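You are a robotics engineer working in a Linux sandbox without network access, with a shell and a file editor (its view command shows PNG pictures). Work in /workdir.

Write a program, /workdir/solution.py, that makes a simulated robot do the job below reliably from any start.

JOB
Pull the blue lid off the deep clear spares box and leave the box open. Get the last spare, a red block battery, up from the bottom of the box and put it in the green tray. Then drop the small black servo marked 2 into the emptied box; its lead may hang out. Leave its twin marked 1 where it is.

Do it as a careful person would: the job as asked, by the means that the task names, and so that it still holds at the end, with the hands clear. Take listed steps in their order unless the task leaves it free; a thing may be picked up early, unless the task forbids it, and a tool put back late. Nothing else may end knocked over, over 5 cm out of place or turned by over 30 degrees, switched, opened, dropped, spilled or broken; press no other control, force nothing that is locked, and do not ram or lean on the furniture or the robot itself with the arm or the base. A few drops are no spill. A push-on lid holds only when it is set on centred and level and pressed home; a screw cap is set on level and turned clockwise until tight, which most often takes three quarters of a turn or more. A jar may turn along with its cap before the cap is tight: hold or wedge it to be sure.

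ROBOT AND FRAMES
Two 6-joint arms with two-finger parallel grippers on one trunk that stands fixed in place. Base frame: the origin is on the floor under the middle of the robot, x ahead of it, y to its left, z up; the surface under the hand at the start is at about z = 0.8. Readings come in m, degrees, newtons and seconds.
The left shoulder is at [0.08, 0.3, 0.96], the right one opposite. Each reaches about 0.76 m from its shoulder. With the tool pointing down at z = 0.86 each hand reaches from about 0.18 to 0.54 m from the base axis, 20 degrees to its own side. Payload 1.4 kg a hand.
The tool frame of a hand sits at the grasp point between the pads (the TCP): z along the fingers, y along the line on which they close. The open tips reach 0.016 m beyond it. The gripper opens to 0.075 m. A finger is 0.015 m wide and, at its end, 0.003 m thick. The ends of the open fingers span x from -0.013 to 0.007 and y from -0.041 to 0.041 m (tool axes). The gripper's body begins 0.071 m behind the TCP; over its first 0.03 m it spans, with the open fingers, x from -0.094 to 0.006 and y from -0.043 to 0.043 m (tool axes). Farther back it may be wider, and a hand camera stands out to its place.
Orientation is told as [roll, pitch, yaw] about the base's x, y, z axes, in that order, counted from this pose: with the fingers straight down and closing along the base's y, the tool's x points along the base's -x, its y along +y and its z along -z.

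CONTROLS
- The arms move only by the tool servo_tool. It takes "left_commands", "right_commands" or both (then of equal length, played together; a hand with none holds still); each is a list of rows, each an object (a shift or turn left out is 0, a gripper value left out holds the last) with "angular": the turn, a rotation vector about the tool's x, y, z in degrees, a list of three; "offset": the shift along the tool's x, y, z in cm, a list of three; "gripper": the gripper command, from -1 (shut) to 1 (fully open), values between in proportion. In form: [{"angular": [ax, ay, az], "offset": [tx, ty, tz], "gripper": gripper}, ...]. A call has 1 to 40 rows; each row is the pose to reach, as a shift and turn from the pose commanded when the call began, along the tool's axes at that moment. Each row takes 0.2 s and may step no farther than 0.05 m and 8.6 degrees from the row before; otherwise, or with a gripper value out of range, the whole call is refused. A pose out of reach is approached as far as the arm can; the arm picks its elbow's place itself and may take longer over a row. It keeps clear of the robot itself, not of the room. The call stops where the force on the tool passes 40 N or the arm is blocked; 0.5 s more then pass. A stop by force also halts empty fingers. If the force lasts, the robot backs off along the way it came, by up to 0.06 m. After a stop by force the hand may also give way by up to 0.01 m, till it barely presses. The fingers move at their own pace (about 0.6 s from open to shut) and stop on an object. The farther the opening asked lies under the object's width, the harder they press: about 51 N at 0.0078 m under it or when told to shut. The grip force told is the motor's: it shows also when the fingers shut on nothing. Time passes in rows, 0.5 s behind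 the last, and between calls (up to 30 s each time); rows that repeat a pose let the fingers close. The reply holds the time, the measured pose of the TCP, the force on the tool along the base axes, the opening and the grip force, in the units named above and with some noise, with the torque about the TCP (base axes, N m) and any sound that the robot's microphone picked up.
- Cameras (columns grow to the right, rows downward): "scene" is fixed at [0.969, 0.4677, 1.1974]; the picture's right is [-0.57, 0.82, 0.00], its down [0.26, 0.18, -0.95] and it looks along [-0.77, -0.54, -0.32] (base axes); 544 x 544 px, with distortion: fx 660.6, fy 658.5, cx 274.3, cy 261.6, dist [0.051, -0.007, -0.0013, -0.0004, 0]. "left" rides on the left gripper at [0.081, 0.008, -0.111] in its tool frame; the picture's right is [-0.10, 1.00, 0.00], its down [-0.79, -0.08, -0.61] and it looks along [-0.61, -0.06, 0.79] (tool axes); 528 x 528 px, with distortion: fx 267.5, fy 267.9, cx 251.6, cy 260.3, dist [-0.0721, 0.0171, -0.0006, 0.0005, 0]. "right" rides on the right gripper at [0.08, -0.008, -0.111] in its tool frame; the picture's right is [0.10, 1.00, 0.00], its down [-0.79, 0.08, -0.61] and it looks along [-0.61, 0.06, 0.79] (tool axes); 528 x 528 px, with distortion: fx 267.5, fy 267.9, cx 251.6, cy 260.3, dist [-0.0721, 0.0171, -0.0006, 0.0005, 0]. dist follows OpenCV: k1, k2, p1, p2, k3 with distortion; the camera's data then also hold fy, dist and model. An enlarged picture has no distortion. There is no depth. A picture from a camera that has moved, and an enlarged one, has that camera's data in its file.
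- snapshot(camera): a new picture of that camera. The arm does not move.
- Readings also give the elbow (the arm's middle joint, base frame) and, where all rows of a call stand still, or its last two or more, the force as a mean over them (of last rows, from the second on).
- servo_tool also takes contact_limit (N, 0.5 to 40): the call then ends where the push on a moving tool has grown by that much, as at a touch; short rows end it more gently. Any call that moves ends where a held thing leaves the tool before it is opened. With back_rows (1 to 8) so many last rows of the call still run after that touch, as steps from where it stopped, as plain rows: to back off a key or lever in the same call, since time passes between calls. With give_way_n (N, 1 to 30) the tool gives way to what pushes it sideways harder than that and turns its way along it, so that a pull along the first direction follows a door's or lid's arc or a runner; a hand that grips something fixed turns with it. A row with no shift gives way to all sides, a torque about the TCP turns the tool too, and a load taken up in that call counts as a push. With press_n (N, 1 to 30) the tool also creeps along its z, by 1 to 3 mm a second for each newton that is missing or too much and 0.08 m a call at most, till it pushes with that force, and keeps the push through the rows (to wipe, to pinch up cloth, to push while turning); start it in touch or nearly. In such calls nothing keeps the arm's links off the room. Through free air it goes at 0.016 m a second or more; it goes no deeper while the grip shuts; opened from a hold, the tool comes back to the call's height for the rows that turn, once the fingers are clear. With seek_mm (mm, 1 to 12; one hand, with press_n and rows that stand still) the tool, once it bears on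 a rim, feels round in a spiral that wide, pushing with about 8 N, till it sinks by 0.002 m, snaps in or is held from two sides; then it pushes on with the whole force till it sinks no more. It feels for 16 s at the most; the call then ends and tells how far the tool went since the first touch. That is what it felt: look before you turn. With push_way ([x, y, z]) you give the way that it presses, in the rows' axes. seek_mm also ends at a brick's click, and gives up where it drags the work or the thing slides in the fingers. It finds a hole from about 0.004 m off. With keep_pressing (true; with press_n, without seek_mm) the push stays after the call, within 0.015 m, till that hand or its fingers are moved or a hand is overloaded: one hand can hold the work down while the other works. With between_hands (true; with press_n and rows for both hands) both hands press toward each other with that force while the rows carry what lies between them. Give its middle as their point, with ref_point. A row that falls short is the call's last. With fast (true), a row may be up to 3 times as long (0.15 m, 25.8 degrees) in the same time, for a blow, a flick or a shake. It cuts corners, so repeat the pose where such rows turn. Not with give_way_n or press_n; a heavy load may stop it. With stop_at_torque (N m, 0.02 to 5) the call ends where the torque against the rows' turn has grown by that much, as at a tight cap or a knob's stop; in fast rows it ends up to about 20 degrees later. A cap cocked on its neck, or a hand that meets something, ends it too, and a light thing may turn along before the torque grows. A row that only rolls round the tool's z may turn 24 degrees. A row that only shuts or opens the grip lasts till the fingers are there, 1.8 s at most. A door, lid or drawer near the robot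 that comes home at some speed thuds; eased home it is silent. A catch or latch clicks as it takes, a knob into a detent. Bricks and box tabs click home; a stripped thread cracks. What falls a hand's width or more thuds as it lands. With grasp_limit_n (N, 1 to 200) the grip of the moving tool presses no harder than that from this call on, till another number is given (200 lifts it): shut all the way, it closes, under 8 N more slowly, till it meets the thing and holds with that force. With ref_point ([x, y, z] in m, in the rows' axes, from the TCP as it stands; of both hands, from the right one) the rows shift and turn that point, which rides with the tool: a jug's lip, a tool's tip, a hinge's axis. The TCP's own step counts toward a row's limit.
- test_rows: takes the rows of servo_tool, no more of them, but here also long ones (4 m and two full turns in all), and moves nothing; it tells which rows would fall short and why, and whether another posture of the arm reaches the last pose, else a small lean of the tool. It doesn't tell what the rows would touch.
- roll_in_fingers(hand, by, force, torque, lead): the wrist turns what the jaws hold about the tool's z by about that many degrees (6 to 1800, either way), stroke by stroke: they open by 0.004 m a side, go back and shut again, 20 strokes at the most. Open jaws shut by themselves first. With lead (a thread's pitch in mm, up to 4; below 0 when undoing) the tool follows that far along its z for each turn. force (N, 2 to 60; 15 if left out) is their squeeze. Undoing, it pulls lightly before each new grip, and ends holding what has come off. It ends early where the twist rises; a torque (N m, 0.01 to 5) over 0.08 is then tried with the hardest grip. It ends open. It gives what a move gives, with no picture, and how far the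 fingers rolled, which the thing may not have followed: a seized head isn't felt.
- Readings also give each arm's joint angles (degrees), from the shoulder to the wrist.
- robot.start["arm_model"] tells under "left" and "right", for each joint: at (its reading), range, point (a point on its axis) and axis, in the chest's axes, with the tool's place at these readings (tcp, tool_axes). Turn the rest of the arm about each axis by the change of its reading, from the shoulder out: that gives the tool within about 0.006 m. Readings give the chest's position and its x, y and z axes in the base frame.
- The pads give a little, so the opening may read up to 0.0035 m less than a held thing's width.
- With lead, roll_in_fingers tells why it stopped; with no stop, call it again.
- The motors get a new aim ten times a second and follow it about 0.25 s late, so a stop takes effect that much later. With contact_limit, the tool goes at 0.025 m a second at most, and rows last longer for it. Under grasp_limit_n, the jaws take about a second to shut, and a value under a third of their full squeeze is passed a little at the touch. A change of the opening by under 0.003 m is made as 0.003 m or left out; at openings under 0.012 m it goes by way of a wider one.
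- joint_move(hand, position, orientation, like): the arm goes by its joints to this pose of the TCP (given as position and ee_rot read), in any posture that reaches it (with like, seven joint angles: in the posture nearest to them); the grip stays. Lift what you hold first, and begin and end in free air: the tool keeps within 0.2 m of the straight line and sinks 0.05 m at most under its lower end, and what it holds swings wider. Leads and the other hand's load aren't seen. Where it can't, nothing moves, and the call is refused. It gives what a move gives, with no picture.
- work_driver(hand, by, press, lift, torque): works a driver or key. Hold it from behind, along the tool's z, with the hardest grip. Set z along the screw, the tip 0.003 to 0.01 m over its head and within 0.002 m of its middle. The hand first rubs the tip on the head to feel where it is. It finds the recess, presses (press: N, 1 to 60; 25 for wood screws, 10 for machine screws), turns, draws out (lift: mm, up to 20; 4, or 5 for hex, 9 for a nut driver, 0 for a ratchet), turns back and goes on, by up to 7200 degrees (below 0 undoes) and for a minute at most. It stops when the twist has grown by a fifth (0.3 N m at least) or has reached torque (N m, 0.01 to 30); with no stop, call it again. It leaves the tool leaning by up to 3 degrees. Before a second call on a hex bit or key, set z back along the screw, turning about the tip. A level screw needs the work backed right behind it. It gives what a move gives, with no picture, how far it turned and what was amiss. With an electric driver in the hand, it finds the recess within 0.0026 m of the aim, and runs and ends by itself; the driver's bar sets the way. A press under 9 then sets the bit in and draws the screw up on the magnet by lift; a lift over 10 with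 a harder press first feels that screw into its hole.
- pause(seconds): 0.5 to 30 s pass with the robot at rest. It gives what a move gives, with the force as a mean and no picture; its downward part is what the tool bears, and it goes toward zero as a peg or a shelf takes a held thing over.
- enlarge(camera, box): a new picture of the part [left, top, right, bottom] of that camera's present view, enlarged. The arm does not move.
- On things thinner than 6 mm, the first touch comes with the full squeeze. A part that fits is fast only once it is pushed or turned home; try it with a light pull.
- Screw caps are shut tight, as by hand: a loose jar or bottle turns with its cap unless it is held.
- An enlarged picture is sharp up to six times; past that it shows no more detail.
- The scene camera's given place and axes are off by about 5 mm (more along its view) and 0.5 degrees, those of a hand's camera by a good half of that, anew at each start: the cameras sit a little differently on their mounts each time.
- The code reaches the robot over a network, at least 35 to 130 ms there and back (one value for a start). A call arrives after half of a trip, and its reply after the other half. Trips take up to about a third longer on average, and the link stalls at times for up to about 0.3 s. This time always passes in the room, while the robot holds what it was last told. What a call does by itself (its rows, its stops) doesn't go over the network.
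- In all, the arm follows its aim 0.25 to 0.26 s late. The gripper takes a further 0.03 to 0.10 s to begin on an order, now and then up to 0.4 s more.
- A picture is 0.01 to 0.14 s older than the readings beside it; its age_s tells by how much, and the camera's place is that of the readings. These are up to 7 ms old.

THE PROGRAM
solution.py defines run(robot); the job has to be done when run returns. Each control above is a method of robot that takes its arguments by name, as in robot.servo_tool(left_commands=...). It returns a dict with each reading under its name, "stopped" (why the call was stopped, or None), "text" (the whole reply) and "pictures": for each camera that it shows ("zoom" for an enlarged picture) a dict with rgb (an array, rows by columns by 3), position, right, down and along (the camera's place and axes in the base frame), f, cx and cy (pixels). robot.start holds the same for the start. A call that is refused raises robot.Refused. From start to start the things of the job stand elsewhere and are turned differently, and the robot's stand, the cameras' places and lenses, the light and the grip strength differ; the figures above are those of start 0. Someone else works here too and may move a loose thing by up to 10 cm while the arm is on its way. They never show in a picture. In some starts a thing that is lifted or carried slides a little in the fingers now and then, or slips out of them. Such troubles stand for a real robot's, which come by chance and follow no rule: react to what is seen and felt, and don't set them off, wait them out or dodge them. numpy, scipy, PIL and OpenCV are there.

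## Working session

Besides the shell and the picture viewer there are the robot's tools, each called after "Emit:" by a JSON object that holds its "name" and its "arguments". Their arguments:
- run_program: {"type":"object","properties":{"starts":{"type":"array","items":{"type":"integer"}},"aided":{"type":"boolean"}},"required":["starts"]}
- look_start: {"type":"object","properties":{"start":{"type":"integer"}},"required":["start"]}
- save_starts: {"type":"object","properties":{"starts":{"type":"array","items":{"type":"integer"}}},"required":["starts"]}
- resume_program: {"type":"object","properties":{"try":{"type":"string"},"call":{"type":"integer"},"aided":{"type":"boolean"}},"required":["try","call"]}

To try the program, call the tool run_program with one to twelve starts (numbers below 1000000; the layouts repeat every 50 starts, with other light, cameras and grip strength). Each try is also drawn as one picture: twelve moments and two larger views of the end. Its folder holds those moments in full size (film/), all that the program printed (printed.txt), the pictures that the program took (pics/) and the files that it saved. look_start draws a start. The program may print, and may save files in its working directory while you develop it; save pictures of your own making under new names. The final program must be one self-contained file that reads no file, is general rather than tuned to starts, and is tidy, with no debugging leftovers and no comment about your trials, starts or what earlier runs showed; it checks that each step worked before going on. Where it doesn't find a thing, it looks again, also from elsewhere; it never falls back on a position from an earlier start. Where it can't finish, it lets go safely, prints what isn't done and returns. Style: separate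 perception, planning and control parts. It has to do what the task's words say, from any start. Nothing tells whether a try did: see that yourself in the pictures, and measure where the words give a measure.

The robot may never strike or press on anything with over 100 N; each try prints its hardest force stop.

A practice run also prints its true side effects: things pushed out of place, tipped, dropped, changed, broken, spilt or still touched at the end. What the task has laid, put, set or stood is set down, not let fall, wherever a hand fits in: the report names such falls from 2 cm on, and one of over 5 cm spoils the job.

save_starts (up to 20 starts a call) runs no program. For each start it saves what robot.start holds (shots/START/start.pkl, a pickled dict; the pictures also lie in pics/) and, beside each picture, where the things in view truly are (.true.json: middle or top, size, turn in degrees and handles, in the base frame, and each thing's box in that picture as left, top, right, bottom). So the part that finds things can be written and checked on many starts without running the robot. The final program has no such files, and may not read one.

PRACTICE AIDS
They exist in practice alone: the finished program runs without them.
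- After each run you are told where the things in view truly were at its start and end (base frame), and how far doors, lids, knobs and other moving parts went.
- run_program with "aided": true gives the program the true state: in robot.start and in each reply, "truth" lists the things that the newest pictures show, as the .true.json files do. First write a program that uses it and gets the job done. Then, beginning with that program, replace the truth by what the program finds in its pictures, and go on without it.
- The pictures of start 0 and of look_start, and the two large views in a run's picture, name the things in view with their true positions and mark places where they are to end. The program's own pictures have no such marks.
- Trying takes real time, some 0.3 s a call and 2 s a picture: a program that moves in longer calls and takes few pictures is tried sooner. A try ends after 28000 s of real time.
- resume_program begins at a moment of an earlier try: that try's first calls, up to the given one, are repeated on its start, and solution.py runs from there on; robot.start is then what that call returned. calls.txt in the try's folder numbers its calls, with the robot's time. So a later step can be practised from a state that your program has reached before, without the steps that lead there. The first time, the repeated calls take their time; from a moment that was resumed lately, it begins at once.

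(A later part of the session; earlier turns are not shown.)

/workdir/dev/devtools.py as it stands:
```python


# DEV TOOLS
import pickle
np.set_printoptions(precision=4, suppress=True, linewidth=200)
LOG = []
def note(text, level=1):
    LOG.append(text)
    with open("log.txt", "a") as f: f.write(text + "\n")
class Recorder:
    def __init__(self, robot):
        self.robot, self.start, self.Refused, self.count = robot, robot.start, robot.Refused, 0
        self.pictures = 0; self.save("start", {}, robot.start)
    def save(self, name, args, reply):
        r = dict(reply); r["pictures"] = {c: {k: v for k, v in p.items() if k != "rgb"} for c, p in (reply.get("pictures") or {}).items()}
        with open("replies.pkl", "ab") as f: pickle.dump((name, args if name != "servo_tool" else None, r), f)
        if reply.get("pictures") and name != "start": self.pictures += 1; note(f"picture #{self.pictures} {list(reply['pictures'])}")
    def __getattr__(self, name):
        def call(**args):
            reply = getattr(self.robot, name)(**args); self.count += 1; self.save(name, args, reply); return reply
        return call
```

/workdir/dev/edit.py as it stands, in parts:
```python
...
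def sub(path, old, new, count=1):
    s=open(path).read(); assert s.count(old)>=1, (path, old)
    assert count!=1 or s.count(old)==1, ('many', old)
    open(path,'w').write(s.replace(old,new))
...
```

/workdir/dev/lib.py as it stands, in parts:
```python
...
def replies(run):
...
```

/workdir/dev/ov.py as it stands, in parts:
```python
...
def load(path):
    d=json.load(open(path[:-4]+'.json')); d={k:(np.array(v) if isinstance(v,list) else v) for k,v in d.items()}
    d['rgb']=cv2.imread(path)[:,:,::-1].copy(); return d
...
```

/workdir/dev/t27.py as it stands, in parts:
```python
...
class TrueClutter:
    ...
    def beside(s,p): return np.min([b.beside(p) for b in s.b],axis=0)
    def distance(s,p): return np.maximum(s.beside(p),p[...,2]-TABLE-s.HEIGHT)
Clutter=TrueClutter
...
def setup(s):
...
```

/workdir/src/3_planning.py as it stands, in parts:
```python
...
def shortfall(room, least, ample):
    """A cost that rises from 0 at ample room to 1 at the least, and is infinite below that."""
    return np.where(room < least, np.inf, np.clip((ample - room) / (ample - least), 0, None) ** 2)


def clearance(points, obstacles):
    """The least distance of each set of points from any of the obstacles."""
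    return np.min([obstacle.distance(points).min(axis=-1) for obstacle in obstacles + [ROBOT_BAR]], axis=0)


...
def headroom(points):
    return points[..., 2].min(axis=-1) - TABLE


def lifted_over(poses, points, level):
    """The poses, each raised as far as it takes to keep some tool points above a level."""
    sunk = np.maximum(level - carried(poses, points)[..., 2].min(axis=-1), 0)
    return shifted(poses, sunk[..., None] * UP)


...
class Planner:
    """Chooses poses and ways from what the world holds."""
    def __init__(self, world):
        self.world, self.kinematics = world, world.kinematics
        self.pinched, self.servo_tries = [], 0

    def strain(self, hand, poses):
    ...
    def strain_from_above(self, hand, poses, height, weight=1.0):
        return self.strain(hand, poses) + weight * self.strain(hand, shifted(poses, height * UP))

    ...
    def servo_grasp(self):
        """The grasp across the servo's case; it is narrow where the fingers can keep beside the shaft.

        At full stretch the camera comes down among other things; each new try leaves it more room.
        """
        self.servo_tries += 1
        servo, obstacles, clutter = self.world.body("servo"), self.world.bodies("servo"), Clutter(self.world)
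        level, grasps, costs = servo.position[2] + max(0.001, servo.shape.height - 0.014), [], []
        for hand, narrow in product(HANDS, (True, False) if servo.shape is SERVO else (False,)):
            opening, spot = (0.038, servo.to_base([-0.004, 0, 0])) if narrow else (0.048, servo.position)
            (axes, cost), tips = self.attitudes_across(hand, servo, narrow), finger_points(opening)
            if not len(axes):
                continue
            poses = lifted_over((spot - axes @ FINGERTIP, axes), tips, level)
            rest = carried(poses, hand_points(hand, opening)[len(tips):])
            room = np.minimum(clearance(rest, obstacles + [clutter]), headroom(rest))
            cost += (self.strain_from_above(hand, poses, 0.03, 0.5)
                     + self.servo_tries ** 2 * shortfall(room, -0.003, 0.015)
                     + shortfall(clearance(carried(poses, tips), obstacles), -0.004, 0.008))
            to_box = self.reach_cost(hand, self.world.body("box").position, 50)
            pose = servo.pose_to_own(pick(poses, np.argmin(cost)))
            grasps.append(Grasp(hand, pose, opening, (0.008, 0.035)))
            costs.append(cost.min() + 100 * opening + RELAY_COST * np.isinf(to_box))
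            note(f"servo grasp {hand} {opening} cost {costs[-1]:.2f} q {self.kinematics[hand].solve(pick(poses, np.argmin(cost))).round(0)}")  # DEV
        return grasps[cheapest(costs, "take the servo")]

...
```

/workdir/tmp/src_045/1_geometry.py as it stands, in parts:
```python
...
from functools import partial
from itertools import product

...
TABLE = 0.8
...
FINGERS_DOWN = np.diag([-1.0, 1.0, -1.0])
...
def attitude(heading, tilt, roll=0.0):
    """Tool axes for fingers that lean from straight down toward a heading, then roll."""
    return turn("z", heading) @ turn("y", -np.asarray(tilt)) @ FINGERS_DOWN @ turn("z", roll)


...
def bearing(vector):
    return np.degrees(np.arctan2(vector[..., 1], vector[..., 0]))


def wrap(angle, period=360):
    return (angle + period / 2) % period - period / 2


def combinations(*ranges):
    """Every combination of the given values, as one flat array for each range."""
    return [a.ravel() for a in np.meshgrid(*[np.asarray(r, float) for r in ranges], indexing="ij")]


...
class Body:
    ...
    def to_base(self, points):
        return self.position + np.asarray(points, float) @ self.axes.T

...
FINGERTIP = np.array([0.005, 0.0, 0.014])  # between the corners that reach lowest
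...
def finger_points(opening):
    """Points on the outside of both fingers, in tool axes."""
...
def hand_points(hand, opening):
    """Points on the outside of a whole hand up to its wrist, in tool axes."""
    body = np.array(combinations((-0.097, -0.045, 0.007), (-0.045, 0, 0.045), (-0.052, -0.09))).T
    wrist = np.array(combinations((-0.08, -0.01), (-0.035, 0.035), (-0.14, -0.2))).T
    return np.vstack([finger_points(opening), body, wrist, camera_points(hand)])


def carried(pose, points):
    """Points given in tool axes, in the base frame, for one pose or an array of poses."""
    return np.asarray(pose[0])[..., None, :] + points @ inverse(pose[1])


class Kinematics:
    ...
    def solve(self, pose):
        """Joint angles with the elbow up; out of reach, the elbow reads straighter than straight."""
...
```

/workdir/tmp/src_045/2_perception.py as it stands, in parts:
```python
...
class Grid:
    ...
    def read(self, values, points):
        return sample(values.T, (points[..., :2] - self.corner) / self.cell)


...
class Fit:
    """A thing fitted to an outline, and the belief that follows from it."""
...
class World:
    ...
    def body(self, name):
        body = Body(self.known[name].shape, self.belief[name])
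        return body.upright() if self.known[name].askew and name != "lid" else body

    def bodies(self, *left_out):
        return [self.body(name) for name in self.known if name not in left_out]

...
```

```bash
cd /workdir && python3 - <<'EOF'
exec(open('dev/edit.py').read())
sub(G,'from itertools import product','from itertools import cycle, product')
sub(L,'''        self.pinched, self.servo_tries = [], 0
''','''        self.pinched, self.cautions = [], cycle((1, 4, 9))
''')
sub(L,'''        At full stretch the camera comes down among other things; each new try leaves it more room.
        """
        self.servo_tries += 1
''','''        At full stretch the camera comes down among other things; further tries give it more room.
        """
''')
sub(L,'''        level, grasps, costs = servo.position[2] + max(0.001, servo.shape.height - 0.014), [], []
''','''        level = servo.position[2] + max(0.001, servo.shape.height - 0.014)
        caution, grasps, costs = next(self.cautions), [], []
''')
sub(L,'''            cost += (self.strain_from_above(hand, poses, 0.03, 0.5)
                     + self.servo_tries ** 2 * shortfall(room, -0.003, 0.015)
''','''            cost += (self.strain_from_above(hand, poses, 0.03, 0.5) + caution * shortfall(room, -0.003, 0.015)
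''')
EOF
sed -n '/def servo_grasp/,/def box_drop/p' src/3_planning.py | grep -v DEV; awk 'length>110' src/3_planning.py | grep -v DEV
# sabotage build: start with the most cautious grasp, and a low surprise limit
cat src/5_job.py > dev/j7.py; cat >> dev/j7.py <<'EOF'


_init = Planner.__init__
def _new(self, world):
    _init(self, world); self.cautions = cycle((9, 4, 1))
Planner.__init__ = _new
Fit.bears_out = lambda self: self.misfit < 0.75 and self.surprise < 18 and self.share > 0.2
EOF
./build.sh dev dev/j7.py
```

```text
    def servo_grasp(self):
        """The grasp across the servo's case; it is narrow where the fingers can keep beside the shaft.

        At full stretch the camera comes down among other things; further tries give it more room.
        """
        servo, obstacles, clutter = self.world.body("servo"), self.world.bodies("servo"), Clutter(self.world)
        level = servo.position[2] + max(0.001, servo.shape.height - 0.014)
        caution, grasps, costs = next(self.cautions), [], []
        for hand, narrow in product(HANDS, (True, False) if servo.shape is SERVO else (False,)):
            opening, spot = (0.038, servo.to_base([-0.004, 0, 0])) if narrow else (0.048, servo.position)
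            (axes, cost), tips = self.attitudes_across(hand, servo, narrow), finger_points(opening)
            if not len(axes):
                continue
            poses = lifted_over((spot - axes @ FINGERTIP, axes), tips, level)
            rest = carried(poses, hand_points(hand, opening)[len(tips):])
            room = np.minimum(clearance(rest, obstacles + [clutter]), headroom(rest))
            cost += (self.strain_from_above(hand, poses, 0.03, 0.5) + caution * shortfall(room, -0.003, 0.015)
                     + shortfall(clearance(carried(poses, tips), obstacles), -0.004, 0.008))
            to_box = self.reach_cost(hand, self.world.body("box").position, 50)
            pose = servo.pose_to_own(pick(poses, np.argmin(cost)))
            grasps.append(Grasp(hand, pose, opening, (0.008, 0.035)))
            costs.append(cost.min() + 100 * opening + RELAY_COST * np.isinf(to_box))
        return grasps[cheapest(costs, "take the servo")]

    def box_drop(self, load):
2046 solution.py
```

Emit:
{"name": "run_program", "arguments": {"starts": [2004,2010,2019]}}

```text
start 2004: the program ran to its end; ended at 276 s after 154 calls; force stops 0; side effects: none; picture: runs/046_start2004/film.png
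truly, at the start (base frame, m): spares box middle [0.43, -0.2, 0.83], turned -90.0 degrees; block battery middle [0.43, -0.23, 0.828], turned -90.0 degrees; passed parts tray top [0.485, 0.043, 0.803], turned -74.0 degrees; number two micro servo middle [0.685, -0.002, 0.806], turned -39.0 degrees; lid middle [0.43, -0.2, 0.859], turned -90.0 degrees; brass standoff middle [0.597, 0.283, 0.802], turned -50.0 degrees; servo holder middle [0.635, 0.36, 0.808], turned -90.0 degrees; small nylon gear middle [0.63, 0.22, 0.804], turned -90.0 degrees; passed parts tray middle [0.485, 0.043, 0.811], turned -74.0 degrees; battery pack middle [0.635, 0.5, 0.829], turned -80.0 degrees; splitter board middle [0.615, -0.225, 0.804], turned -102.0 degrees; battery pack middle [0.608, 0.558, 0.807], turned -104.0 degrees; power bank middle [0.611, 0.037, 0.807], turned -84.0 degrees; big speed controller middle [0.685, 0.079, 0.805], turned -63.0 degrees; sweep button middle [0.766, 0.315, 0.83], slid to -0.0 (shut 0.0, open 0.002); cable tie middle [0.616, -0.085, 0.802], turned 91.0 degrees
truly, at the end (base frame, m): spares box middle [0.427, -0.189, 0.83], turned -88.0 degrees; block battery middle [0.486, 0.042, 0.828], turned -136.0 degrees; passed parts tray top [0.485, 0.043, 0.803], turned -74.0 degrees; number two micro servo middle [0.432, -0.166, 0.817], turned -72.0 degrees; servo lead middle [0.402, -0.198, 0.859]; lid middle [0.444, 0.277, 0.808], turned -59.0 degrees; number two servo plug middle [0.468, -0.205, 0.864], turned -17.0 degrees; number two servo shaft middle [0.445, -0.167, 0.807], turned to 20.0 degrees (shut -90.0, open 90.0); wire offcut middle [0.6, -0.411, 0.801], turned -80.0 degrees; brass standoff middle [0.597, 0.283, 0.802], turned -50.0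 degrees; battery pack middle [0.635, 0.5, 0.829], turned -80.0 degrees; battery pack middle [0.608, 0.558, 0.807], turned -104.0 degrees; splitter board middle [0.615, -0.225, 0.804], turned -102.0 degrees; servo holder middle [0.635, 0.36, 0.808], turned -90.0 degrees; soldering iron middle [0.723, -0.53, 0.84], turned -90.0 degrees; splitter board middle [0.69, -0.3, 0.804], turned -82.0 degrees
truly, parts that move: sweep button slides from 0 (shut) to 2 (open) mm: -0 at the start, -0 to -0 on the way, -0 at the end; centre button slides from 0 (shut) to 2 (open) mm: -0 at the start, -0 to -0 on the way, -0 at the end; number two servo shaft turns from -90 (shut) to 90 (open) degrees: 20 at the start, 20 to 20 on the way, 20 at the end; big controller brake switch slides from 0 (shut) to 2 (open) mm: 0 at the start, 0 to 0 on the way, 0 at the end; number one servo shaft turns from -90 (shut) to 90 (open) degrees: -35 at the start, -35 to -35 on the way, -35 at the end
Setback: the lid is no longer where it was.
The job is done.

start 2010: the program ran to its end; ended at 451 s after 236 calls; force stops 0; side effects: none; picture: runs/046_start2010/film.png
truly, at the start (base frame, m): spares box middle [0.48, -0.15, 0.83], turned -90.0 degrees; block battery middle [0.48, -0.18, 0.828], turned -90.0 degrees; passed parts tray top [0.423, 0.121, 0.803], turned 97.0 degrees; number two micro servo middle [0.735, 0.048, 0.806], turned -39.0 degrees; lid middle [0.48, -0.15, 0.859], turned -90.0 degrees; passed parts tray middle [0.423, 0.121, 0.811], turned 97.0 degrees; brass standoff middle [0.647, 0.333, 0.802], turned -50.0 degrees; wire offcut middle [0.65, -0.361, 0.801], turned -80.0 degrees; small nylon gear middle [0.68, 0.27, 0.804], turned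 -90.0 degrees; splitter board middle [0.665, -0.175, 0.804], turned -102.0 degrees; power bank middle [0.661, 0.087, 0.807], turned -84.0 degrees; splitter board middle [0.74, -0.25, 0.804], turned -82.0 degrees; cable tie middle [0.666, -0.035, 0.802], turned 91.0 degrees; battery pack middle [0.685, 0.55, 0.829], turned -80.0 degrees; big speed controller middle [0.735, 0.129, 0.805], turned -63.0 degrees; motor wire middle [0.721, 0.089, 0.803]
truly, at the end (base frame, m): spares box middle [0.479, -0.141, 0.83], turned -90.0 degrees; block battery middle [0.425, 0.122, 0.828], turned -41.0 degrees; passed parts tray top [0.423, 0.121, 0.803], turned 97.0 degrees; number two micro servo middle [0.758, 0.057, 0.806], turned -32.0 degrees; lid middle [0.568, 0.254, 0.808], turned -60.0 degrees; passed parts tray middle [0.423, 0.121, 0.811], turned 97.0 degrees; small nylon gear middle [0.68, 0.27, 0.804], turned -90.0 degrees; soldering iron middle [0.773, -0.48, 0.84], turned -90.0 degrees
truly, parts that move: number two servo shaft turns from -90 (shut) to 90 (open) degrees: 20 at the start, 20 to 20 on the way, 20 at the end; number one servo shaft turns from -90 (shut) to 90 (open) degrees: -35 at the start, -35 to -35 on the way, -35 at the end; big controller brake switch slides from 0 (shut) to 2 (open) mm: 0 at the start, 0 to 0 on the way, 0 at the end; small controller brake switch slides from 0 (shut) to 2 (open) mm: -0 at the start, -0 to -0 on the way, -0 at the end
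Setback: the lid is no longer where it was.
Setback: the fingers have missed the servo.
Setback: the fingers have missed the servo.
Setback: found no way to take the servo.
Setback: found no way to take the servo.
Setback: found no way to take the servo.
Setback: found no way to take the servo.
Setback: found no way to take the servo.
Setback: found no way to take the servo.
Not done: putting servo 2 in the box.

start 2019: the program ran to its end; ended at 265 s after 148 calls; force stops 0; side effects: none; picture: runs/046_start2019/film.png
truly, at the start (base frame, m): spares box middle [0.48, -0.1, 0.83], turned -90.0 degrees; block battery middle [0.48, -0.13, 0.828], turned -90.0 degrees; passed parts tray top [0.533, 0.184, 0.803], turned -84.0 degrees; number two micro servo middle [0.735, 0.098, 0.806], turned -39.0 degrees; passed parts tray middle [0.533, 0.184, 0.811], turned -84.0 degrees; lid middle [0.48, -0.1, 0.859], turned -90.0 degrees; wire offcut middle [0.65, -0.311, 0.801], turned -80.0 degrees; brass standoff middle [0.647, 0.383, 0.802], turned -50.0 degrees; small nylon gear middle [0.68, 0.32, 0.804], turned -90.0 degrees; power bank middle [0.661, 0.137, 0.807], turned -84.0 degrees; splitter board middle [0.665, -0.125, 0.804], turned -102.0 degrees; servo holder middle [0.685, 0.46, 0.808], turned -90.0 degrees; splitter board middle [0.74, -0.2, 0.804], turned -82.0 degrees; big speed controller middle [0.735, 0.179, 0.805], turned -63.0 degrees; motor wire middle [0.721, 0.139, 0.803]; capacitor wire middle [0.733, 0.156, 0.802]
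truly, at the end (base frame, m): spares box middle [0.479, -0.09, 0.83], turned -89.0 degrees; block battery middle [0.532, 0.185, 0.828], turned -138.0 degrees; passed parts tray top [0.533, 0.184, 0.803], turned -84.0 degrees; number two micro servo middle [0.476, -0.089, 0.812], turned 5.0 degrees; lid middle [0.487, 0.418, 0.808], turned -59.0 degrees; passed parts tray middle [0.533, 0.184, 0.811], turned -84.0 degrees; servo lead middle [0.509, -0.147, 0.832]; brass standoff middle [0.647, 0.383, 0.802], turned -50.0 degrees; servo holder middle [0.685, 0.46, 0.808], turned -90.0 degrees; small nylon gear middle [0.68, 0.32, 0.804], turned -90.0 degrees; number two servo shaft middle [0.48, -0.073, 0.808], turned to 20.0 degrees (shut -90.0, open 90.0); soldering iron middle [0.773, -0.43, 0.84], turned -90.0 degrees; number two servo plug middle [0.575, -0.105, 0.802], turned 11.0 degrees
truly, parts that move: number two servo shaft turns from -90 (shut) to 90 (open) degrees: 20 at the start, 20 to 20 on the way, 20 at the end; sweep button slides from 0 (shut) to 2 (open) mm: -0 at the start, -0 to -0 on the way, -0 at the end; centre button slides from 0 (shut) to 2 (open) mm: -0 at the start, -0 to -0 on the way, -0 at the end; tester power switch turns from 0 (shut) to 24 (open) degrees: -0 at the start, -0 to -0 on the way, -0 at the end; big controller brake switch slides from 0 (shut) to 2 (open) mm: 0 at the start, 0 to 0 on the way, 0 at the end; number one servo shaft turns from -90 (shut) to 90 (open) degrees: -35 at the start, -35 to -35 on the way, -35 at the end
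The job is done.
```

```bash
cd /workdir && grep -n "servo grasp" runs/046_start2010/log.txt | head -3; awk '/servo grasp/{f=1} f' runs/046_start2010/log.txt | grep -v "^label\|^picture\|twin" | cut -c1-170 | head -75; ls runs/046_start2010/film
```

```text
191:servo grasp left 0.038 cost 9.31 q [ 20.  79.  32.  12.  83. -26.]
192:servo grasp left 0.048 cost 12.65 q [ 20.  78.  35.   8.  83. -26.]
193:servo grasp right 0.038 cost inf q [  25.   83. -117. -146.   90.   44.]
servo grasp left 0.038 cost 9.31 q [ 20.  79.  32.  12.  83. -26.]
servo grasp left 0.048 cost 12.65 q [ 20.  78.  35.   8.  83. -26.]
servo grasp right 0.038 cost inf q [  25.   83. -117. -146.   90.   44.]
servo grasp right 0.048 cost inf q [  25.   83. -118. -145.   90.   43.]
222.8 l [0.7169 0.06   0.8725] F=[0.6, -2.0, 1.3] op=0.0376 gf=0.0 q=[ 21.  67.  42.  13.  83. -28.]  
adopt servo left True misfit=0.05 surprise=1.1 share=1.00 h=0.012 [  0.7413   0.0493   0.7999 -38.6447  -0.0168  -0.0001]
224.2 l [0.7271 0.0535 0.8396] F=[-14.6, 4.9, 1.6] op=0.0376 gf=0.1 q=[ 21.  75.  34.  13.  83. -28.]  
225.2 l [0.7289 0.0554 0.8394] F=[5.1, -2.7, 0.4] op=0.0376 gf=0.0 q=[ 21.  76.  32.  14.  83. -28.]  
226.2 l [0.7278 0.0541 0.8387] F=[-2.0, 1.5, -1.0] op=0.0376 gf=0.1 q=[ 21.  76.  32.  14.  83. -28.]  
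228.1 l [0.7277 0.055  0.8223] F=[0.3, 0.0, 2.6] op=0.0374 gf=0.1 q=[ 21.  76.  36.  10.  84. -28.]  
229.1 l [0.7277 0.0549 0.8221] F=[-0.9, 0.5, 2.5] op=0.0374 gf=0.1 q=[ 21.  76.  36.  10.  84. -28.]  
230.1 l [0.7277 0.0548 0.8219] F=[-5.5, 1.9, 1.9] op=0.0374 gf=0.0 q=[ 21.  76.  35.  10.  84. -28.]  
232.0 l [0.7305 0.0537 0.8249] F=[-7.7, 2.4, 2.0] op=0.0 gf=43.3 q=[ 21.  77.  34.  10.  83. -28.]  
234.8 l [0.7312 0.0525 0.826 ] F=[7.3, -2.3, 0.1] op=0.038 gf=0.0 q=[ 21.  77.  34.   9.  83. -28.]  
SETBACK the fingers have missed the servo
237.8 l [0.7234 0.0555 0.9091] F=[-2.5, 1.2, -1.5] op=0.038 gf=0.2 q=[ 21.  70.  29.  22.  83. -28.]  
243.6 l [0.3303 0.4196 0.9706] F=[4.3, 0.0, 0.9] op=0.075 gf=0.0 q=[-23.   4. 102.  64.  89.  -5.]  
247.7 r [ 0.4865 -0.129   0.941 ] F=[0.2, -0.4, 0.2] op=0.0747 gf=0.0 q=[22. 41. 57. 71. 92. -3.]  
box score 0.91
adopt box right True misfit=0.22 surprise=3.6 share=1.00 h=0.061 [ 0.4886 -0.1371  0.8    91.2431  0.0238 -0.0104]
cases [[0.7323 0.0482 0.81  ]]
252.3 r [ 0.3317 -0.421   0.9706] F=[2.3, -1.0, 1.2] op=0.0747 gf=0.1 q=[-24.   6. 100.  67.  91.  -8.]  
256.6 l [0.6594 0.0704 0.9287] F=[1.4, -0.1, 0.2] op=0.075 gf=0.0 q=[22. 53. 52. 25. 91. -1.]  
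adopt servo left False misfit=0.03 surprise=0.0 share=1.00 h=0.012 [  0.7521   0.0591   0.8    -38.3856  -0.0014  -0.0004]
259.4 l [0.6537 0.1045 0.9392] F=[-8.5, 2.2, -1.6] op=0.075 gf=0.0 q=[ 17.  55.  42.  39.  81. -11.]  
adopt servo left True misfit=0.05 surprise=2.2 share=1.00 h=0.012 [  0.7522   0.0594   0.8    -38.4571  -0.0016  -0.0008]
262.5 l [ 0.4438 -0.104   0.9534] F=[5.2, -5.4, 2.1] op=0.075 gf=0.1 q=[47. 44. 54. 48. 91. -1.]  
box score 0.81
adopt box left True misfit=0.22 surprise=4.3 share=1.00 h=0.061 [ 0.4879 -0.1371  0.8    91.1885  0.0337 -0.0276]
265.7 l [0.6572 0.0857 0.9185] F=[2.0, -0.6, 1.6] op=0.075 gf=0.1 q=[21. 50. 57. 22. 91. -1.]  
adopt servo left True misfit=0.04 surprise=3.3 share=1.00 h=0.012 [  0.7529   0.0607   0.8    -38.356   -0.0013  -0.0018]
servo grasp left 0.038 cost 9.91 q [ 19.  80.  30.  10.  83. -26.]
servo grasp left 0.048 cost inf q [  19.   83. -113. -150.   90.   -2.]
servo grasp right 0.038 cost inf q [  25.   83. -122. -141.   90.   44.]
servo grasp right 0.048 cost inf q [  25.   83. -122. -141.   90.   44.]
270.4 l [0.7282 0.0719 0.8748] F=[-6.9, 2.1, 1.2] op=0.038 gf=0.1 q=[ 19.  68.  42.  11.  83. -28.]  
adopt servo left True misfit=0.03 surprise=0.5 share=1.00 h=0.012 [  0.753    0.0608   0.8    -38.2524  -0.003   -0.0009]
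271.8 l [0.7388 0.0654 0.8378] F=[-7.7, 2.6, 0.7] op=0.038 gf=0.0 q=[ 20.  78.  30.  12.  83. -28.]  
273.8 l [0.7399 0.067  0.8216] F=[-4.9, 1.5, 2.1] op=0.038 gf=0.1 q=[ 19.  79.  32.   9.  83. -28.]  
275.8 l [0.7434 0.0649 0.8272] F=[1.1, -0.3, 2.0] op=0.0 gf=43.4 q=[ 20.  79.  32.   8.  83. -28.]  
277.7 l [0.7417 0.0657 0.8237] F=[-4.4, 1.5, 1.1] op=0.038 gf=0.0 q=[ 19.  79.  32.   8.  83. -28.]  
SETBACK the fingers have missed the servo
280.7 l [0.7332 0.0684 0.9098] F=[5.0, -1.9, 0.2] op=0.038 gf=0.2 q=[ 19.  70.  31.  19.  83. -28.]  
286.3 l [0.3312 0.4193 0.9718] F=[3.5, 1.4, 1.0] op=0.075 gf=0.1 q=[-23.   4. 101.  64.  89.  -6.]  
290.3 r [ 0.4862 -0.1287  0.9393] F=[-6.1, -3.4, -0.5] op=0.0747 gf=0.1 q=[22. 41. 57. 70. 92. -4.]  
box score 0.93
adopt box right True misfit=0.23 surprise=0.6 share=1.00 h=0.061 [ 0.4875 -0.137   0.8    91.2301  0.0396 -0.0136]
cases [[0.7442 0.0491 0.81  ]]
295.0 r [ 0.3336 -0.4212  0.9711] F=[2.1, -1.2, 1.0] op=0.0747 gf=0.0 q=[-23.   6.  99.  67.  91.  -9.]  
299.6 l [0.6702 0.0812 0.9262] F=[-8.0, 3.5, -1.5] op=0.075 gf=0.1 q=[20. 56. 46. 28. 91. -1.]  
adopt servo left False misfit=0.04 surprise=0.0 share=1.00 h=0.012 [  0.7641   0.0598   0.8    -32.0253  -0.0006  -0.0009]
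302.3 l [0.6671 0.1291 0.9273] F=[8.0, -2.7, 1.0] op=0.075 gf=0.0 q=[ 12.  54.  49.  30.  70. -20.]  
adopt servo left True misfit=0.04 surprise=1.8 share=1.00 h=0.012 [  0.7643   0.0606   0.8    -32.0135  -0.0033  -0.0005]
305.9 l [ 0.4432 -0.1044  0.952 ] F=[4.0, -3.2, 0.2] op=0.075 gf=0.0 q=[47. 44. 54. 47. 91. -1.]  
box score 0.83
adopt box left True misfit=0.24 surprise=2.2 share=1.00 h=0.061 [ 0.487  -0.1368  0.8    91.192   0.0499 -0.0234]
309.2 l [0.6691 0.0861 0.9189] F=[-9.7, 3.2, -0.5] op=0.075 gf=0.0 q=[20. 55. 50. 25. 90. -1.]  
adopt servo left True misfit=0.04 surprise=2.3 share=1.00 h=0.012 [  0.7646   0.0613   0.8    -31.9562  -0.0036  -0.0016]
servo grasp left 0.038 cost inf q [  18.   83. -115. -148.   90.    6.]
servo grasp left 0.048 cost inf q [  18.   83. -116. -147.   90.    6.]
servo grasp right 0.038 cost inf q [  25.   83. -126. -138.   90.   40.]
servo grasp right 0.048 cost inf q [  25.   83. -126. -137.   90.   40.]
SETBACK found no way to take the servo
315.9 l [0.3299 0.4182 0.9724] F=[4.0, 1.0, 1.7] op=0.075 gf=0.0 q=[-23.   4. 101.  64.  89.  -5.]  
319.9 r [ 0.4876 -0.1288  0.9406] F=[-6.1, -2.5, -1.8] op=0.0747 gf=0.1 q=[22. 42. 56. 71. 92. -4.]  
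box score 0.92
adopt box right True misfit=0.22 surprise=0.5 share=1.00 h=0.061 [ 0.4871 -0.1369  0.8    91.1955  0.0526 -0.0151]
cases [[0.7447 0.049  0.81  ]]
324.6 r [ 0.3307 -0.4203  0.9712] F=[5.4, -1.0, 1.5] op=0.0747 gf=0.1 q=[-24.   6.  99.  67.  91.  -9.]  
329.7 l [0.6816 0.0824 0.9136] F=[-7.9, 2.9, -1.2] op=0.075 gf=0.0 q=[20. 60. 41. 29. 91. -1.]  
adopt servo left True misfit=0.04 surprise=0.6 share=1.00 h=0.012 [  0.7647   0.0614   0.8    -31.9383  -0.0058  -0.0022]
332.8 l [ 0.4417 -0.1026  0.9535] F=[0.4, 0.9, -2.0] op=0.075 gf=0.0 q=[47. 43. 55. 47. 90. -1.]  
box score 0.82
adopt box left True misfit=0.23 surprise=1.5 share=1.00 h=0.061 [ 0.4869 -0.1368  0.8    91.1663  0.0622 -0.0283]
336.0 l [0.671  0.0891 0.9206] F=[-9.7, 3.2, -2.2] op=0.075 gf=0.2 q=[20. 55. 49. 26. 91. -2.]  
00_0s.png
01_23s.png
02_49s.png
03_73s.png
04_95s.png
05_120s.png
06_146s.png
07_185s.png
08_235s.png
09_295s.png
10_373s.png
11_451s.png
```

```bash
cd /workdir && cp tmp/src_045/*.py src/ && cat > dev/t31.py <<'EOF'
# readings round each attempt to shut the fingers on the servo, from the raw replies
exec(open('/workdir/dev/lib.py').read())
for run in sys.argv[1:]:
    R=[]
    with open(f'/workdir/runs/{run}/replies.pkl','rb') as f:
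        while True:
            try: R.append(pickle.load(f))
            except EOFError: break
    M=[r for n,a,r in R if n=='servo_tool']
    for i in range(2,len(M)):
        a,b=M[i-1],M[i]
        if 0.035<a['left_opening']<0.05 and b['left_opening']<0.034 and a['left_position'][0]>0.6 and a['left_position'][2]<0.86:
            ax=Rotation.from_euler('xyz',a['left_ee_rot'],degrees=True).as_matrix()@FINGERS_DOWN
            print(run,'t %.0f'%b['time'],'op',b['left_opening'],'read tilt %.0f slope %.0f'%(np.degrees(np.arccos(-ax[2,2])),np.degrees(np.arcsin(ax[2,1]))),'F',a['left_force'],'T',a['left_wrist_torque'],'moved',(np.array(b['left_position'])-a['left_position']).round(4))
EOF
python3 dev/t31.py $(for r in $(ls runs); do s=${r#*start}; l=$((s%50)); if [ -f runs/$r/replies.pkl ] && [[ " 2 10 22 38 40 45 8 19 46 47 1 4 5 16 25 26 39 " == *" $l "* ]] && [[ $r > 020 ]]; then echo $r; fi; done)
```

```text
023_start2 t 227 op 0.0268 read tilt 58 slope 13 F [-5.3, 2.4, 2.1] T [0.05, 0.08, 0.02] moved [ 0.0005 -0.0004 -0.0004]
024_start1 t 198 op 0.0266 read tilt 53 slope 4 F [-0.6, 0.6, 1.6] T [0.12, 0.19, -0.06] moved [0.0005 0.0006 0.    ]
024_start2 t 232 op 0.0 read tilt 59 slope 13 F [-3.3, 0.3, 2.2] T [0.13, 0.17, -0.02] moved [0.0001 0.0006 0.0001]
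026_start2 t 227 op 0.0271 read tilt 59 slope 13 F [-1.9, 1.3, 2.3] T [0.05, 0.1, 0.05] moved [ 0.0003 -0.0001  0.0004]
026_start4 t 228 op 0.0271 read tilt 53 slope 2 F [-7.1, 3.2, 2.8] T [-0.01, 0.07, -0.04] moved [ 0.0012 -0.0003  0.0007]
026_start8 t 211 op 0.0272 read tilt 56 slope 8 F [-4.0, 1.4, 2.6] T [-0.04, 0.16, 0.05] moved [ 0.0005 -0.0008  0.0002]
027_start10 t 199 op 0.0275 read tilt 58 slope 13 F [-10.8, 4.4, 3.0] T [0.11, 0.2, 0.0] moved [0.0003 0.0005 0.0002]
027_start19 t 219 op 0.0268 read tilt 57 slope 7 F [4.0, -0.4, 1.6] T [0.01, 0.14, -0.03] moved [ 0.002  -0.0006  0.0022]
027_start22 t 210 op 0.0273 read tilt 59 slope 8 F [2.7, -2.0, 2.3] T [0.05, 0.15, 0.03] moved [ 0.0004  0.0002 -0.0005]
027_start22 t 239 op 0.0274 read tilt 58 slope 4 F [3.7, -1.7, 1.8] T [0.01, 0.12, 0.01] moved [ 0.0001 -0.0001 -0.0005]
028_start5 t 324 op 0.0272 read tilt 53 slope 5 F [-10.2, 4.9, 3.5] T [0.01, -0.01, -0.01] moved [0.0011 0.0001 0.0002]
031_start16 t 198 op 0.027 read tilt 54 slope 5 F [0.9, 0.4, 2.0] T [0.04, 0.1, 0.07] moved [ 0.0007 -0.0008 -0.0002]
033_start25 t 204 op 0.027 read tilt 54 slope 3 F [-2.4, 0.3, 1.2] T [0.06, 0.04, 0.03] moved [ 0.0011 -0.0008 -0.0009]
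033_start26 t 206 op 0.0268 read tilt 53 slope 3 F [-0.3, -0.4, 2.3] T [0.07, 0.05, 0.04] moved [ 0.0002 -0.0001 -0.0009]
034_start16 t 299 op 0.027 read tilt 54 slope 5 F [-1.1, -0.7, 2.3] T [0.0, 0.04, 0.04] moved [ 0.     -0.0004 -0.0001]
034_start5 t 376 op 0.027 read tilt 53 slope 2 F [-0.2, -0.1, 3.1] T [0.03, 0.11, 0.03] moved [-0.0002 -0.0007 -0.0005]
035_start16 t 389 op 0.027 read tilt 54 slope 5 F [0.7, 0.0, 1.6] T [0.0, 0.1, 0.06] moved [ 0.0003 -0.0001  0.0001]
035_start16 t 443 op 0.0274 read tilt 55 slope 5 F [4.5, -2.0, 3.5] T [0.03, 0.1, -0.07] moved [ 0.     -0.0003 -0.0002]
037_start38 t 314 op 0.0272 read tilt 59 slope 12 F [-0.2, 0.2, 1.7] T [0.03, 0.08, -0.02] moved [0.0003 0.0003 0.0005]
037_start39 t 548 op 0.0269 read tilt 55 slope 1 F [-0.1, 0.3, 2.8] T [0.02, 0.1, -0.06] moved [ 0.0009 -0.0008 -0.0004]
037_start40 t 326 op 0.0272 read tilt 59 slope 14 F [2.5, -1.2, 1.9] T [-0.04, 0.07, 0.01] moved [ 0.0005 -0.0002  0.0002]
038_start102 t 205 op 0.0271 read tilt 59 slope 10 F [0.3, 1.0, 4.3] T [0.37, 0.75, 0.03] moved [0.0002 0.0003 0.0004]
038_start102 t 256 op 0.0274 read tilt 56 slope -1 F [-2.8, 1.8, 3.7] T [0.0, 0.14, 0.0] moved [ 0.0002 -0.0005 -0.0005]
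038_start160 t 238 op 0.0274 read tilt 59 slope 14 F [-3.2, 1.2, 2.8] T [0.05, 0.11, 0.02] moved [0.0002 0.0002 0.    ]
038_start222 t 212 op 0.0273 read tilt 58 slope 8 F [-1.5, 0.2, 1.5] T [0.05, 0.14, 0.06] moved [ 0.0004 -0.0004  0.    ]
038_start45 t 214 op 0.0274 read tilt 60 slope 9 F [-10.0, 4.2, 2.1] T [-0.01, -0.04, 0.0] moved [ 0.0007 -0.0001  0.0005]
038_start46 t 214 op 0.0272 read tilt 56 slope 10 F [-6.1, 1.2, 2.6] T [0.14, 0.18, -0.02] moved [ 0.     -0.0002  0.    ]
038_start47 t 230 op 0.0271 read tilt 57 slope 6 F [-0.6, 0.9, 3.1] T [0.05, 0.14, 0.04] moved [ 0.0009 -0.0003  0.    ]
044_start1008 t 227 op 0.0274 read tilt 55 slope 8 F [-0.1, 0.6, 1.3] T [-0.02, 0.1, 0.0] moved [ 0.0004 -0.0004 -0.0004]
044_start1026 t 229 op 0.0269 read tilt 53 slope 3 F [-9.5, 4.7, 5.6] T [0.4, 0.52, 0.03] moved [ 0.0009 -0.0004  0.0008]
044_start1039 t 223 op 0.027 read tilt 55 slope 1 F [-0.3, 0.6, 1.5] T [0.05, 0.05, -0.05] moved [ 0.0006 -0.0006  0.0004]
045_start2001 t 212 op 0.0273 read tilt 53 slope 4 F [0.8, -0.2, 1.9] T [0.08, 0.09, 0.07] moved [ 0.0005 -0.0009 -0.0001]
045_start2004 t 229 op 0.0 read tilt 56 slope 6 F [3.1, -0.8, 6.9] T [0.54, 0.78, 0.02] moved [0.     0.     0.0002]
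045_start2004 t 278 op 0.0274 read tilt 55 slope 6 F [-0.3, 0.8, 1.7] T [0.05, 0.1, 0.0] moved [ 0.0009 -0.0001 -0.0003]
045_start2005 t 229 op 0.0271 read tilt 52 slope 5 F [-2.2, 0.3, 1.2] T [0.05, 0.12, 0.02] moved [ 0.0003 -0.0001  0.    ]
046_start2004 t 239 op 0.0274 read tilt 52 slope 9 F [-5.7, 2.8, 1.2] T [0.04, 0.0, 0.0] moved [ 0.0004 -0.0004  0.0004]
046_start2010 t 232 op 0.0 read tilt 58 slope 20 F [-5.5, 1.9, 1.9] T [0.03, 0.16, -0.02] moved [ 0.0029 -0.0012  0.003 ]
046_start2010 t 276 op 0.0 read tilt 60 slope 20 F [-4.9, 1.5, 2.1] T [0.01, 0.08, 0.08] moved [ 0.0034 -0.0021  0.0056]
046_start2019 t 224 op 0.0229 read tilt 57 slope 17 F [7.7, -1.7, 0.5] T [0.05, 0.14, 0.03] moved [ 0.     -0.0003  0.0004]
```

```bash
cd /workdir && cat > dev/t32.py <<'EOF'
code=open('/workdir/dev/t27.py').read().split("if __name__")[0]; exec(code)
for s,d in ((4,0),(16,0),(2,0),(2,0.011),(2,0.02),(2,0.028),(8,0),(19,0),(14,0)):
    S,T,W=setup(s); P=Planner(W); hand='left'
    W.belief.mean[W.belief.index['servo'][:2]]+=d*np.array([0.95,0.4]); servo=W.body('servo')
    print(s,d,servo.position.round(3))
    swing, tilt, roll = combinations(np.arange(-40, 41, 4), np.arange(0, 67, 1), np.arange(-90, 91, 4))
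    axes = attitude(bearing(servo.position - W.kinematics[hand].base) + swing, tilt, roll); closing = axes[:, :, 1]
    skew = wrap(bearing(closing) - servo.yaw - 90, 180); slope = np.degrees(np.arcsin(closing[:, 2]))
    keep = (np.abs(skew) < 22) & (np.abs(slope) < 15)&(closing @ servo.axes[:, 1] > 0)
    axes,skew,slope,tilt=axes[keep],skew[keep],slope[keep],tilt[keep]
    c0=(skew / 15) ** 2 + (slope / 12) ** 2 + (tilt / 60) ** 2
    tips=finger_points(0.038); spot=servo.to_base([-0.004,0,0])
    poses=lifted_over((spot-axes@FINGERTIP,axes),tips,TABLE+0.001)
    rest=carried(poses,hand_points(hand,0.038)[len(tips):]); cl=Clutter(W)
    st=P.strain_from_above(hand,poses,0.03,0.5)
    q=W.kinematics[hand].solve(poses)
    true=np.min([b.distance(rest).min(-1) for b in W.true_bodies+[W.body('tray')]],axis=0)
    for w in (1,2,4,9):
        cost=c0+st+w*shortfall(clearance(rest,W.bodies('servo')+[cl]),-0.003,0.015)+shortfall(headroom(rest),-0.008,0.008); k=np.argmin(cost)
        if np.isinf(cost[k]): print('  none'); break
        print(f'  w{w} tilt {tilt[k]:.0f} total {cost[k]:.2f} att {c0[k]:.2f} strain {st[k]:.2f} true {true[k]:.4f} head {headroom(rest[k]):.4f} beside {cl.beside(rest[k][rest[k][:,2]<TABLE+0.016]).min(initial=1):.3f} q {q[k].round(0)} skew {skew[k]:.0f} slope {slope[k]:.0f}')
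EOF
python3 dev/t32.py; for r in 044_start1026; do grep -A12 "servo grasp right 0.048" runs/$r/log.txt | grep " l \[" ; done; grep -A22 "servo grasp right 0.048" runs/038_start102/log.txt | grep " l \[" | head -9;  grep -A22 "servo grasp right 0.048" runs/038_start160/log.txt | grep " l \[\|SETB" | head -18
```

```text
4 0 [ 0.685 -0.002  0.8  ]
  w1 tilt 54 total 1.44 att 1.11 strain 0.03 true 0.0053 head 0.0067 beside 0.005 q [25. 70. 47.  9. 86. -5.] skew 8 slope 2
  w2 tilt 54 total 1.73 att 1.11 strain 0.03 true 0.0053 head 0.0067 beside 0.005 q [25. 70. 47.  9. 86. -5.] skew 8 slope 2
  w4 tilt 54 total 2.31 att 1.11 strain 0.03 true 0.0053 head 0.0067 beside 0.005 q [25. 70. 47.  9. 86. -5.] skew 8 slope 2
  w9 tilt 56 total 2.67 att 1.93 strain 0.16 true 0.0110 head 0.0022 beside 0.011 q [ 21.  73.  42.  13.  67. -23.] skew -14 slope 5
16 0 [ 0.685 -0.002  0.8  ]
  w1 tilt 54 total 1.66 att 0.99 strain 0.04 true 0.0007 head 0.0081 beside 0.001 q [ 25.  70.  47.  10.  83. -11.] skew 2 slope 5
  w2 tilt 55 total 2.23 att 1.47 strain 0.13 true 0.0053 head 0.0052 beside 0.005 q [ 22.  72.  43.  13.  71. -20.] skew -10 slope 5
  w4 tilt 56 total 2.42 att 1.93 strain 0.16 true 0.0110 head 0.0022 beside 0.011 q [ 21.  73.  42.  13.  67. -23.] skew -14 slope 5
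  w9 tilt 56 total 2.67 att 1.93 strain 0.16 true 0.0110 head 0.0022 beside 0.011 q [ 21.  73.  42.  13.  67. -23.] skew -14 slope 5
2 0 [0.735 0.048 0.8  ]
  w1 tilt 58 total 2.78 att 1.69 strain 0.51 true 0.0107 head -0.0036 beside 0.011 q [20. 77. 35. 10. 86. -8.] skew 11 slope 5
  w2 tilt 58 total 2.84 att 1.69 strain 0.51 true 0.0107 head -0.0036 beside 0.011 q [20. 77. 35. 10. 86. -8.] skew 11 slope 5
  w4 tilt 58 total 2.96 att 1.69 strain 0.51 true 0.0107 head -0.0036 beside 0.011 q [20. 77. 35. 10. 86. -8.] skew 11 slope 5
  w9 tilt 58 total 2.98 att 1.76 strain 0.54 true 0.0144 head -0.0051 beside 0.014 q [20. 78. 35. 10. 86. -5.] skew 13 slope 2
2 0.011 [0.745 0.052 0.8  ]
  w1 tilt 59 total 4.41 att 1.80 strain 1.16 true 0.0007 head -0.0066 beside 0.001 q [19. 81. 27. 12. 86. -8.] skew 12 slope 5
  w2 tilt 59 total 4.65 att 2.29 strain 1.16 true 0.0072 head -0.0066 beside 0.007 q [20. 81. 28. 12. 90. -6.] skew 16 slope 5
  w4 tilt 59 total 5.03 att 2.29 strain 1.16 true 0.0072 head -0.0066 beside 0.007 q [20. 81. 28. 12. 90. -6.] skew 16 slope 5
  w9 tilt 60 total 5.47 att 2.98 strain 0.81 true 0.0098 head -0.0076 beside 0.010 q [21. 80. 31.  9. 95. -7.] skew 18 slope 9
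2 0.02 [0.754 0.056 0.8  ]
  none
2 0.028 [0.762 0.059 0.8  ]
  none
8 0 [0.735 0.098 0.8  ]
  w1 tilt 56 total 1.85 att 1.27 strain 0.19 true 0.0074 head 0.0008 beside 0.007 q [ 14.  74.  41.  10.  78. -10.] skew 9 slope 2
  w2 tilt 55 total 1.92 att 1.53 strain 0.23 true 0.0104 head 0.0052 beside 0.010 q [ 15.  73.  40.  12.  82. -11.] skew 11 slope 5
  w4 tilt 55 total 1.97 att 1.63 strain 0.25 true 0.0142 head 0.0037 beside 0.014 q [15. 74. 40. 12. 82. -8.] skew 13 slope 2
  w9 tilt 55 total 1.98 att 1.63 strain 0.25 true 0.0142 head 0.0037 beside 0.014 q [15. 74. 40. 12. 82. -8.] skew 13 slope 2
19 0 [0.735 0.098 0.8  ]
  w1 tilt 56 total 1.97 att 1.26 strain 0.16 true 0.0030 head 0.0022 beside 0.003 q [ 14.  73.  42.  10.  78. -14.] skew 7 slope 5
  w2 tilt 56 total 2.40 att 1.26 strain 0.16 true 0.0030 head 0.0022 beside 0.003 q [ 14.  73.  42.  10.  78. -14.] skew 7 slope 5
  w4 tilt 55 total 3.25 att 1.22 strain 0.30 true 0.0033 head 0.0052 beside 0.003 q [ 15.  74.  39.  13.  78. -14.] skew 7 slope 5
  w9 tilt 59 total 4.22 att 2.71 strain 0.25 true 0.0098 head -0.0024 beside 0.010 q [ 12.  75.  40.  12.  62. -33.] skew -13 slope 12
14 0 [0.685 0.048 0.8  ]
  w1 tilt 48 total 1.06 att 0.78 strain 0.12 true 0.0107 head 0.0239 beside 1.000 q [ 20.  69.  44.  20.  80. -15.] skew 1 slope 4
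  w2 tilt 47 total 1.14 att 0.86 strain 0.20 true 0.0141 head 0.0264 beside 1.000 q [ 21.  70.  41.  22.  83. -12.] skew 5 slope 4
  w4 tilt 47 total 1.23 att 0.86 strain 0.20 true 0.0141 head 0.0264 beside 1.000 q [ 21.  70.  41.  22.  83. -12.] skew 5 slope 4
  w9 tilt 46 total 1.32 att 0.82 strain 0.41 true 0.0165 head 0.0289 beside 1.000 q [ 21.  72.  38.  25.  84. -12.] skew 5 slope 4
219.7 l [ 0.6658 -0.0024  0.8717] F=[1.1, -0.3, 1.6] op=0.0377 gf=0.1 q=[24. 64. 45. 18. 82. -9.]  
221.4 l [ 0.6751 -0.0092  0.8309] F=[-6.7, 3.0, 0.8] op=0.0377 gf=0.0 q=[24. 72. 39. 17. 82. -9.]  
222.5 l [ 0.6771 -0.0088  0.8332] F=[-4.1, 1.2, 0.5] op=0.0377 gf=0.0 q=[24. 72. 38. 17. 82. -9.]  
224.5 l [ 0.6767 -0.0102  0.8208] F=[-5.2, 1.8, 3.4] op=0.0377 gf=0.0 q=[25. 73. 39. 15. 82. -9.]  
195.4 l [0.7157 0.0614 0.8742] F=[-4.7, 1.0, 0.8] op=0.0377 gf=0.1 q=[ 20.  66.  44.  11.  85. -14.]  
197.0 l [0.7284 0.0559 0.8368] F=[-4.7, 3.0, 0.2] op=0.0377 gf=0.1 q=[ 20.  77.  32.  13.  85. -14.]  
198.0 l [0.7285 0.056  0.8369] F=[8.7, -3.1, -0.9] op=0.0377 gf=0.1 q=[ 20.  76.  32.  13.  85. -14.]  
199.0 l [0.7281 0.0567 0.8346] F=[7.3, -3.0, -0.9] op=0.0377 gf=0.0 q=[ 20.  76.  33.  13.  85. -14.]  
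200.9 l [0.728  0.0566 0.8204] F=[2.1, 0.1, 3.3] op=0.0377 gf=0.0 q=[ 20.  77.  34.  10.  85. -14.]  
201.9 l [0.728  0.0565 0.8203] F=[0.5, -0.6, 4.3] op=0.0377 gf=0.1 q=[ 20.  77.  34.  10.  85. -14.]  
202.9 l [0.7281 0.0565 0.8201] F=[0.3, 1.0, 4.3] op=0.0377 gf=0.0 q=[ 20.  77.  34.  10.  85. -14.]  
204.8 l [0.7283 0.0568 0.8205] F=[6.1, -2.3, 3.9] op=0.0271 gf=57.9 q=[ 20.  77.  35.  10.  85. -14.]  
208.0 l [0.7184 0.0599 0.9045] F=[7.5, -2.9, -0.9] op=0.0271 gf=57.5 q=[ 20.  69.  32.  21.  85. -15.]  
207.9 l [0.7233 0.0767 0.8736] F=[-9.1, 2.8, 0.7] op=0.0381 gf=0.0 q=[ 20.  65.  47.   8.  82. -24.]  
209.5 l [0.7321 0.0719 0.8328] F=[-8.2, 3.5, 1.5] op=0.0381 gf=0.0 q=[ 20.  73.  40.   7.  83. -24.]  
210.5 l [0.7334 0.0713 0.8349] F=[-7.1, 2.4, 0.6] op=0.0381 gf=0.0 q=[ 20.  73.  40.   7.  83. -24.]  
211.6 l [0.7361 0.0712 0.8411] F=[-7.7, 2.2, 1.0] op=0.0381 gf=0.0 q=[ 20.  73.  39.   7.  83. -24.]  
214.1 l [0.7395 0.07   0.8372] F=[5.0, -2.0, 4.7] op=0.0381 gf=0.0 q=[ 20.  74.  40.   4.  84. -24.]  
SETBACK something is in the way of the left hand
217.1 l [0.7379 0.0723 0.9063] F=[3.6, -1.8, -1.8] op=0.0381 gf=0.0 q=[ 20.  71.  30.  17.  84. -24.]  
220.0 l [ 0.4465 -0.1027  0.9485] F=[2.5, -2.4, 0.3] op=0.0751 gf=0.1 q=[48. 43. 57. 45. 91. -1.]  
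223.3 l [0.6693 0.0858 0.9238] F=[-7.8, 3.2, -1.1] op=0.0751 gf=0.1 q=[21. 64. 28. 42. 91. -1.]  
227.9 l [0.7217 0.0763 0.8728] F=[-3.0, 1.2, 0.0] op=0.0381 gf=0.1 q=[ 20.  68.  40.  14.  83. -20.]  
229.5 l [0.731  0.0701 0.8322] F=[-4.4, 1.8, 0.9] op=0.0381 gf=0.0 q=[ 20.  77.  32.  14.  83. -21.]  
230.6 l [0.7335 0.0714 0.8335] F=[-7.8, 1.3, 1.4] op=0.0381 gf=0.1 q=[ 20.  78.  28.  16.  83. -20.]  
231.6 l [0.7348 0.0683 0.8376] F=[7.1, -2.4, -1.3] op=0.0381 gf=0.1 q=[ 20.  78.  29.  15.  83. -20.]  
233.8 l [0.7344 0.0713 0.82  ] F=[-0.9, 0.8, 1.9] op=0.0381 gf=0.1 q=[ 20.  78.  33.  11.  83. -21.]  
234.9 l [0.7346 0.0714 0.8197] F=[-3.2, 0.9, 2.6] op=0.0381 gf=0.0 q=[ 20.  78.  33.  11.  83. -21.]  
235.9 l [0.7347 0.0708 0.8197] F=[-3.2, 1.2, 2.8] op=0.0381 gf=0.1 q=[ 20.  78.  33.  11.  83. -21.]  
237.9 l [0.7349 0.071  0.8197] F=[-1.0, -0.2, 2.1] op=0.0274 gf=57.2 q=[ 20.  78.  33.  11.  83. -21.]  
241.2 l [0.7231 0.0746 0.902 ] F=[1.9, -1.6, -1.8] op=0.027 gf=57.2 q=[ 20.  69.  31.  22.  83. -21.]  
```

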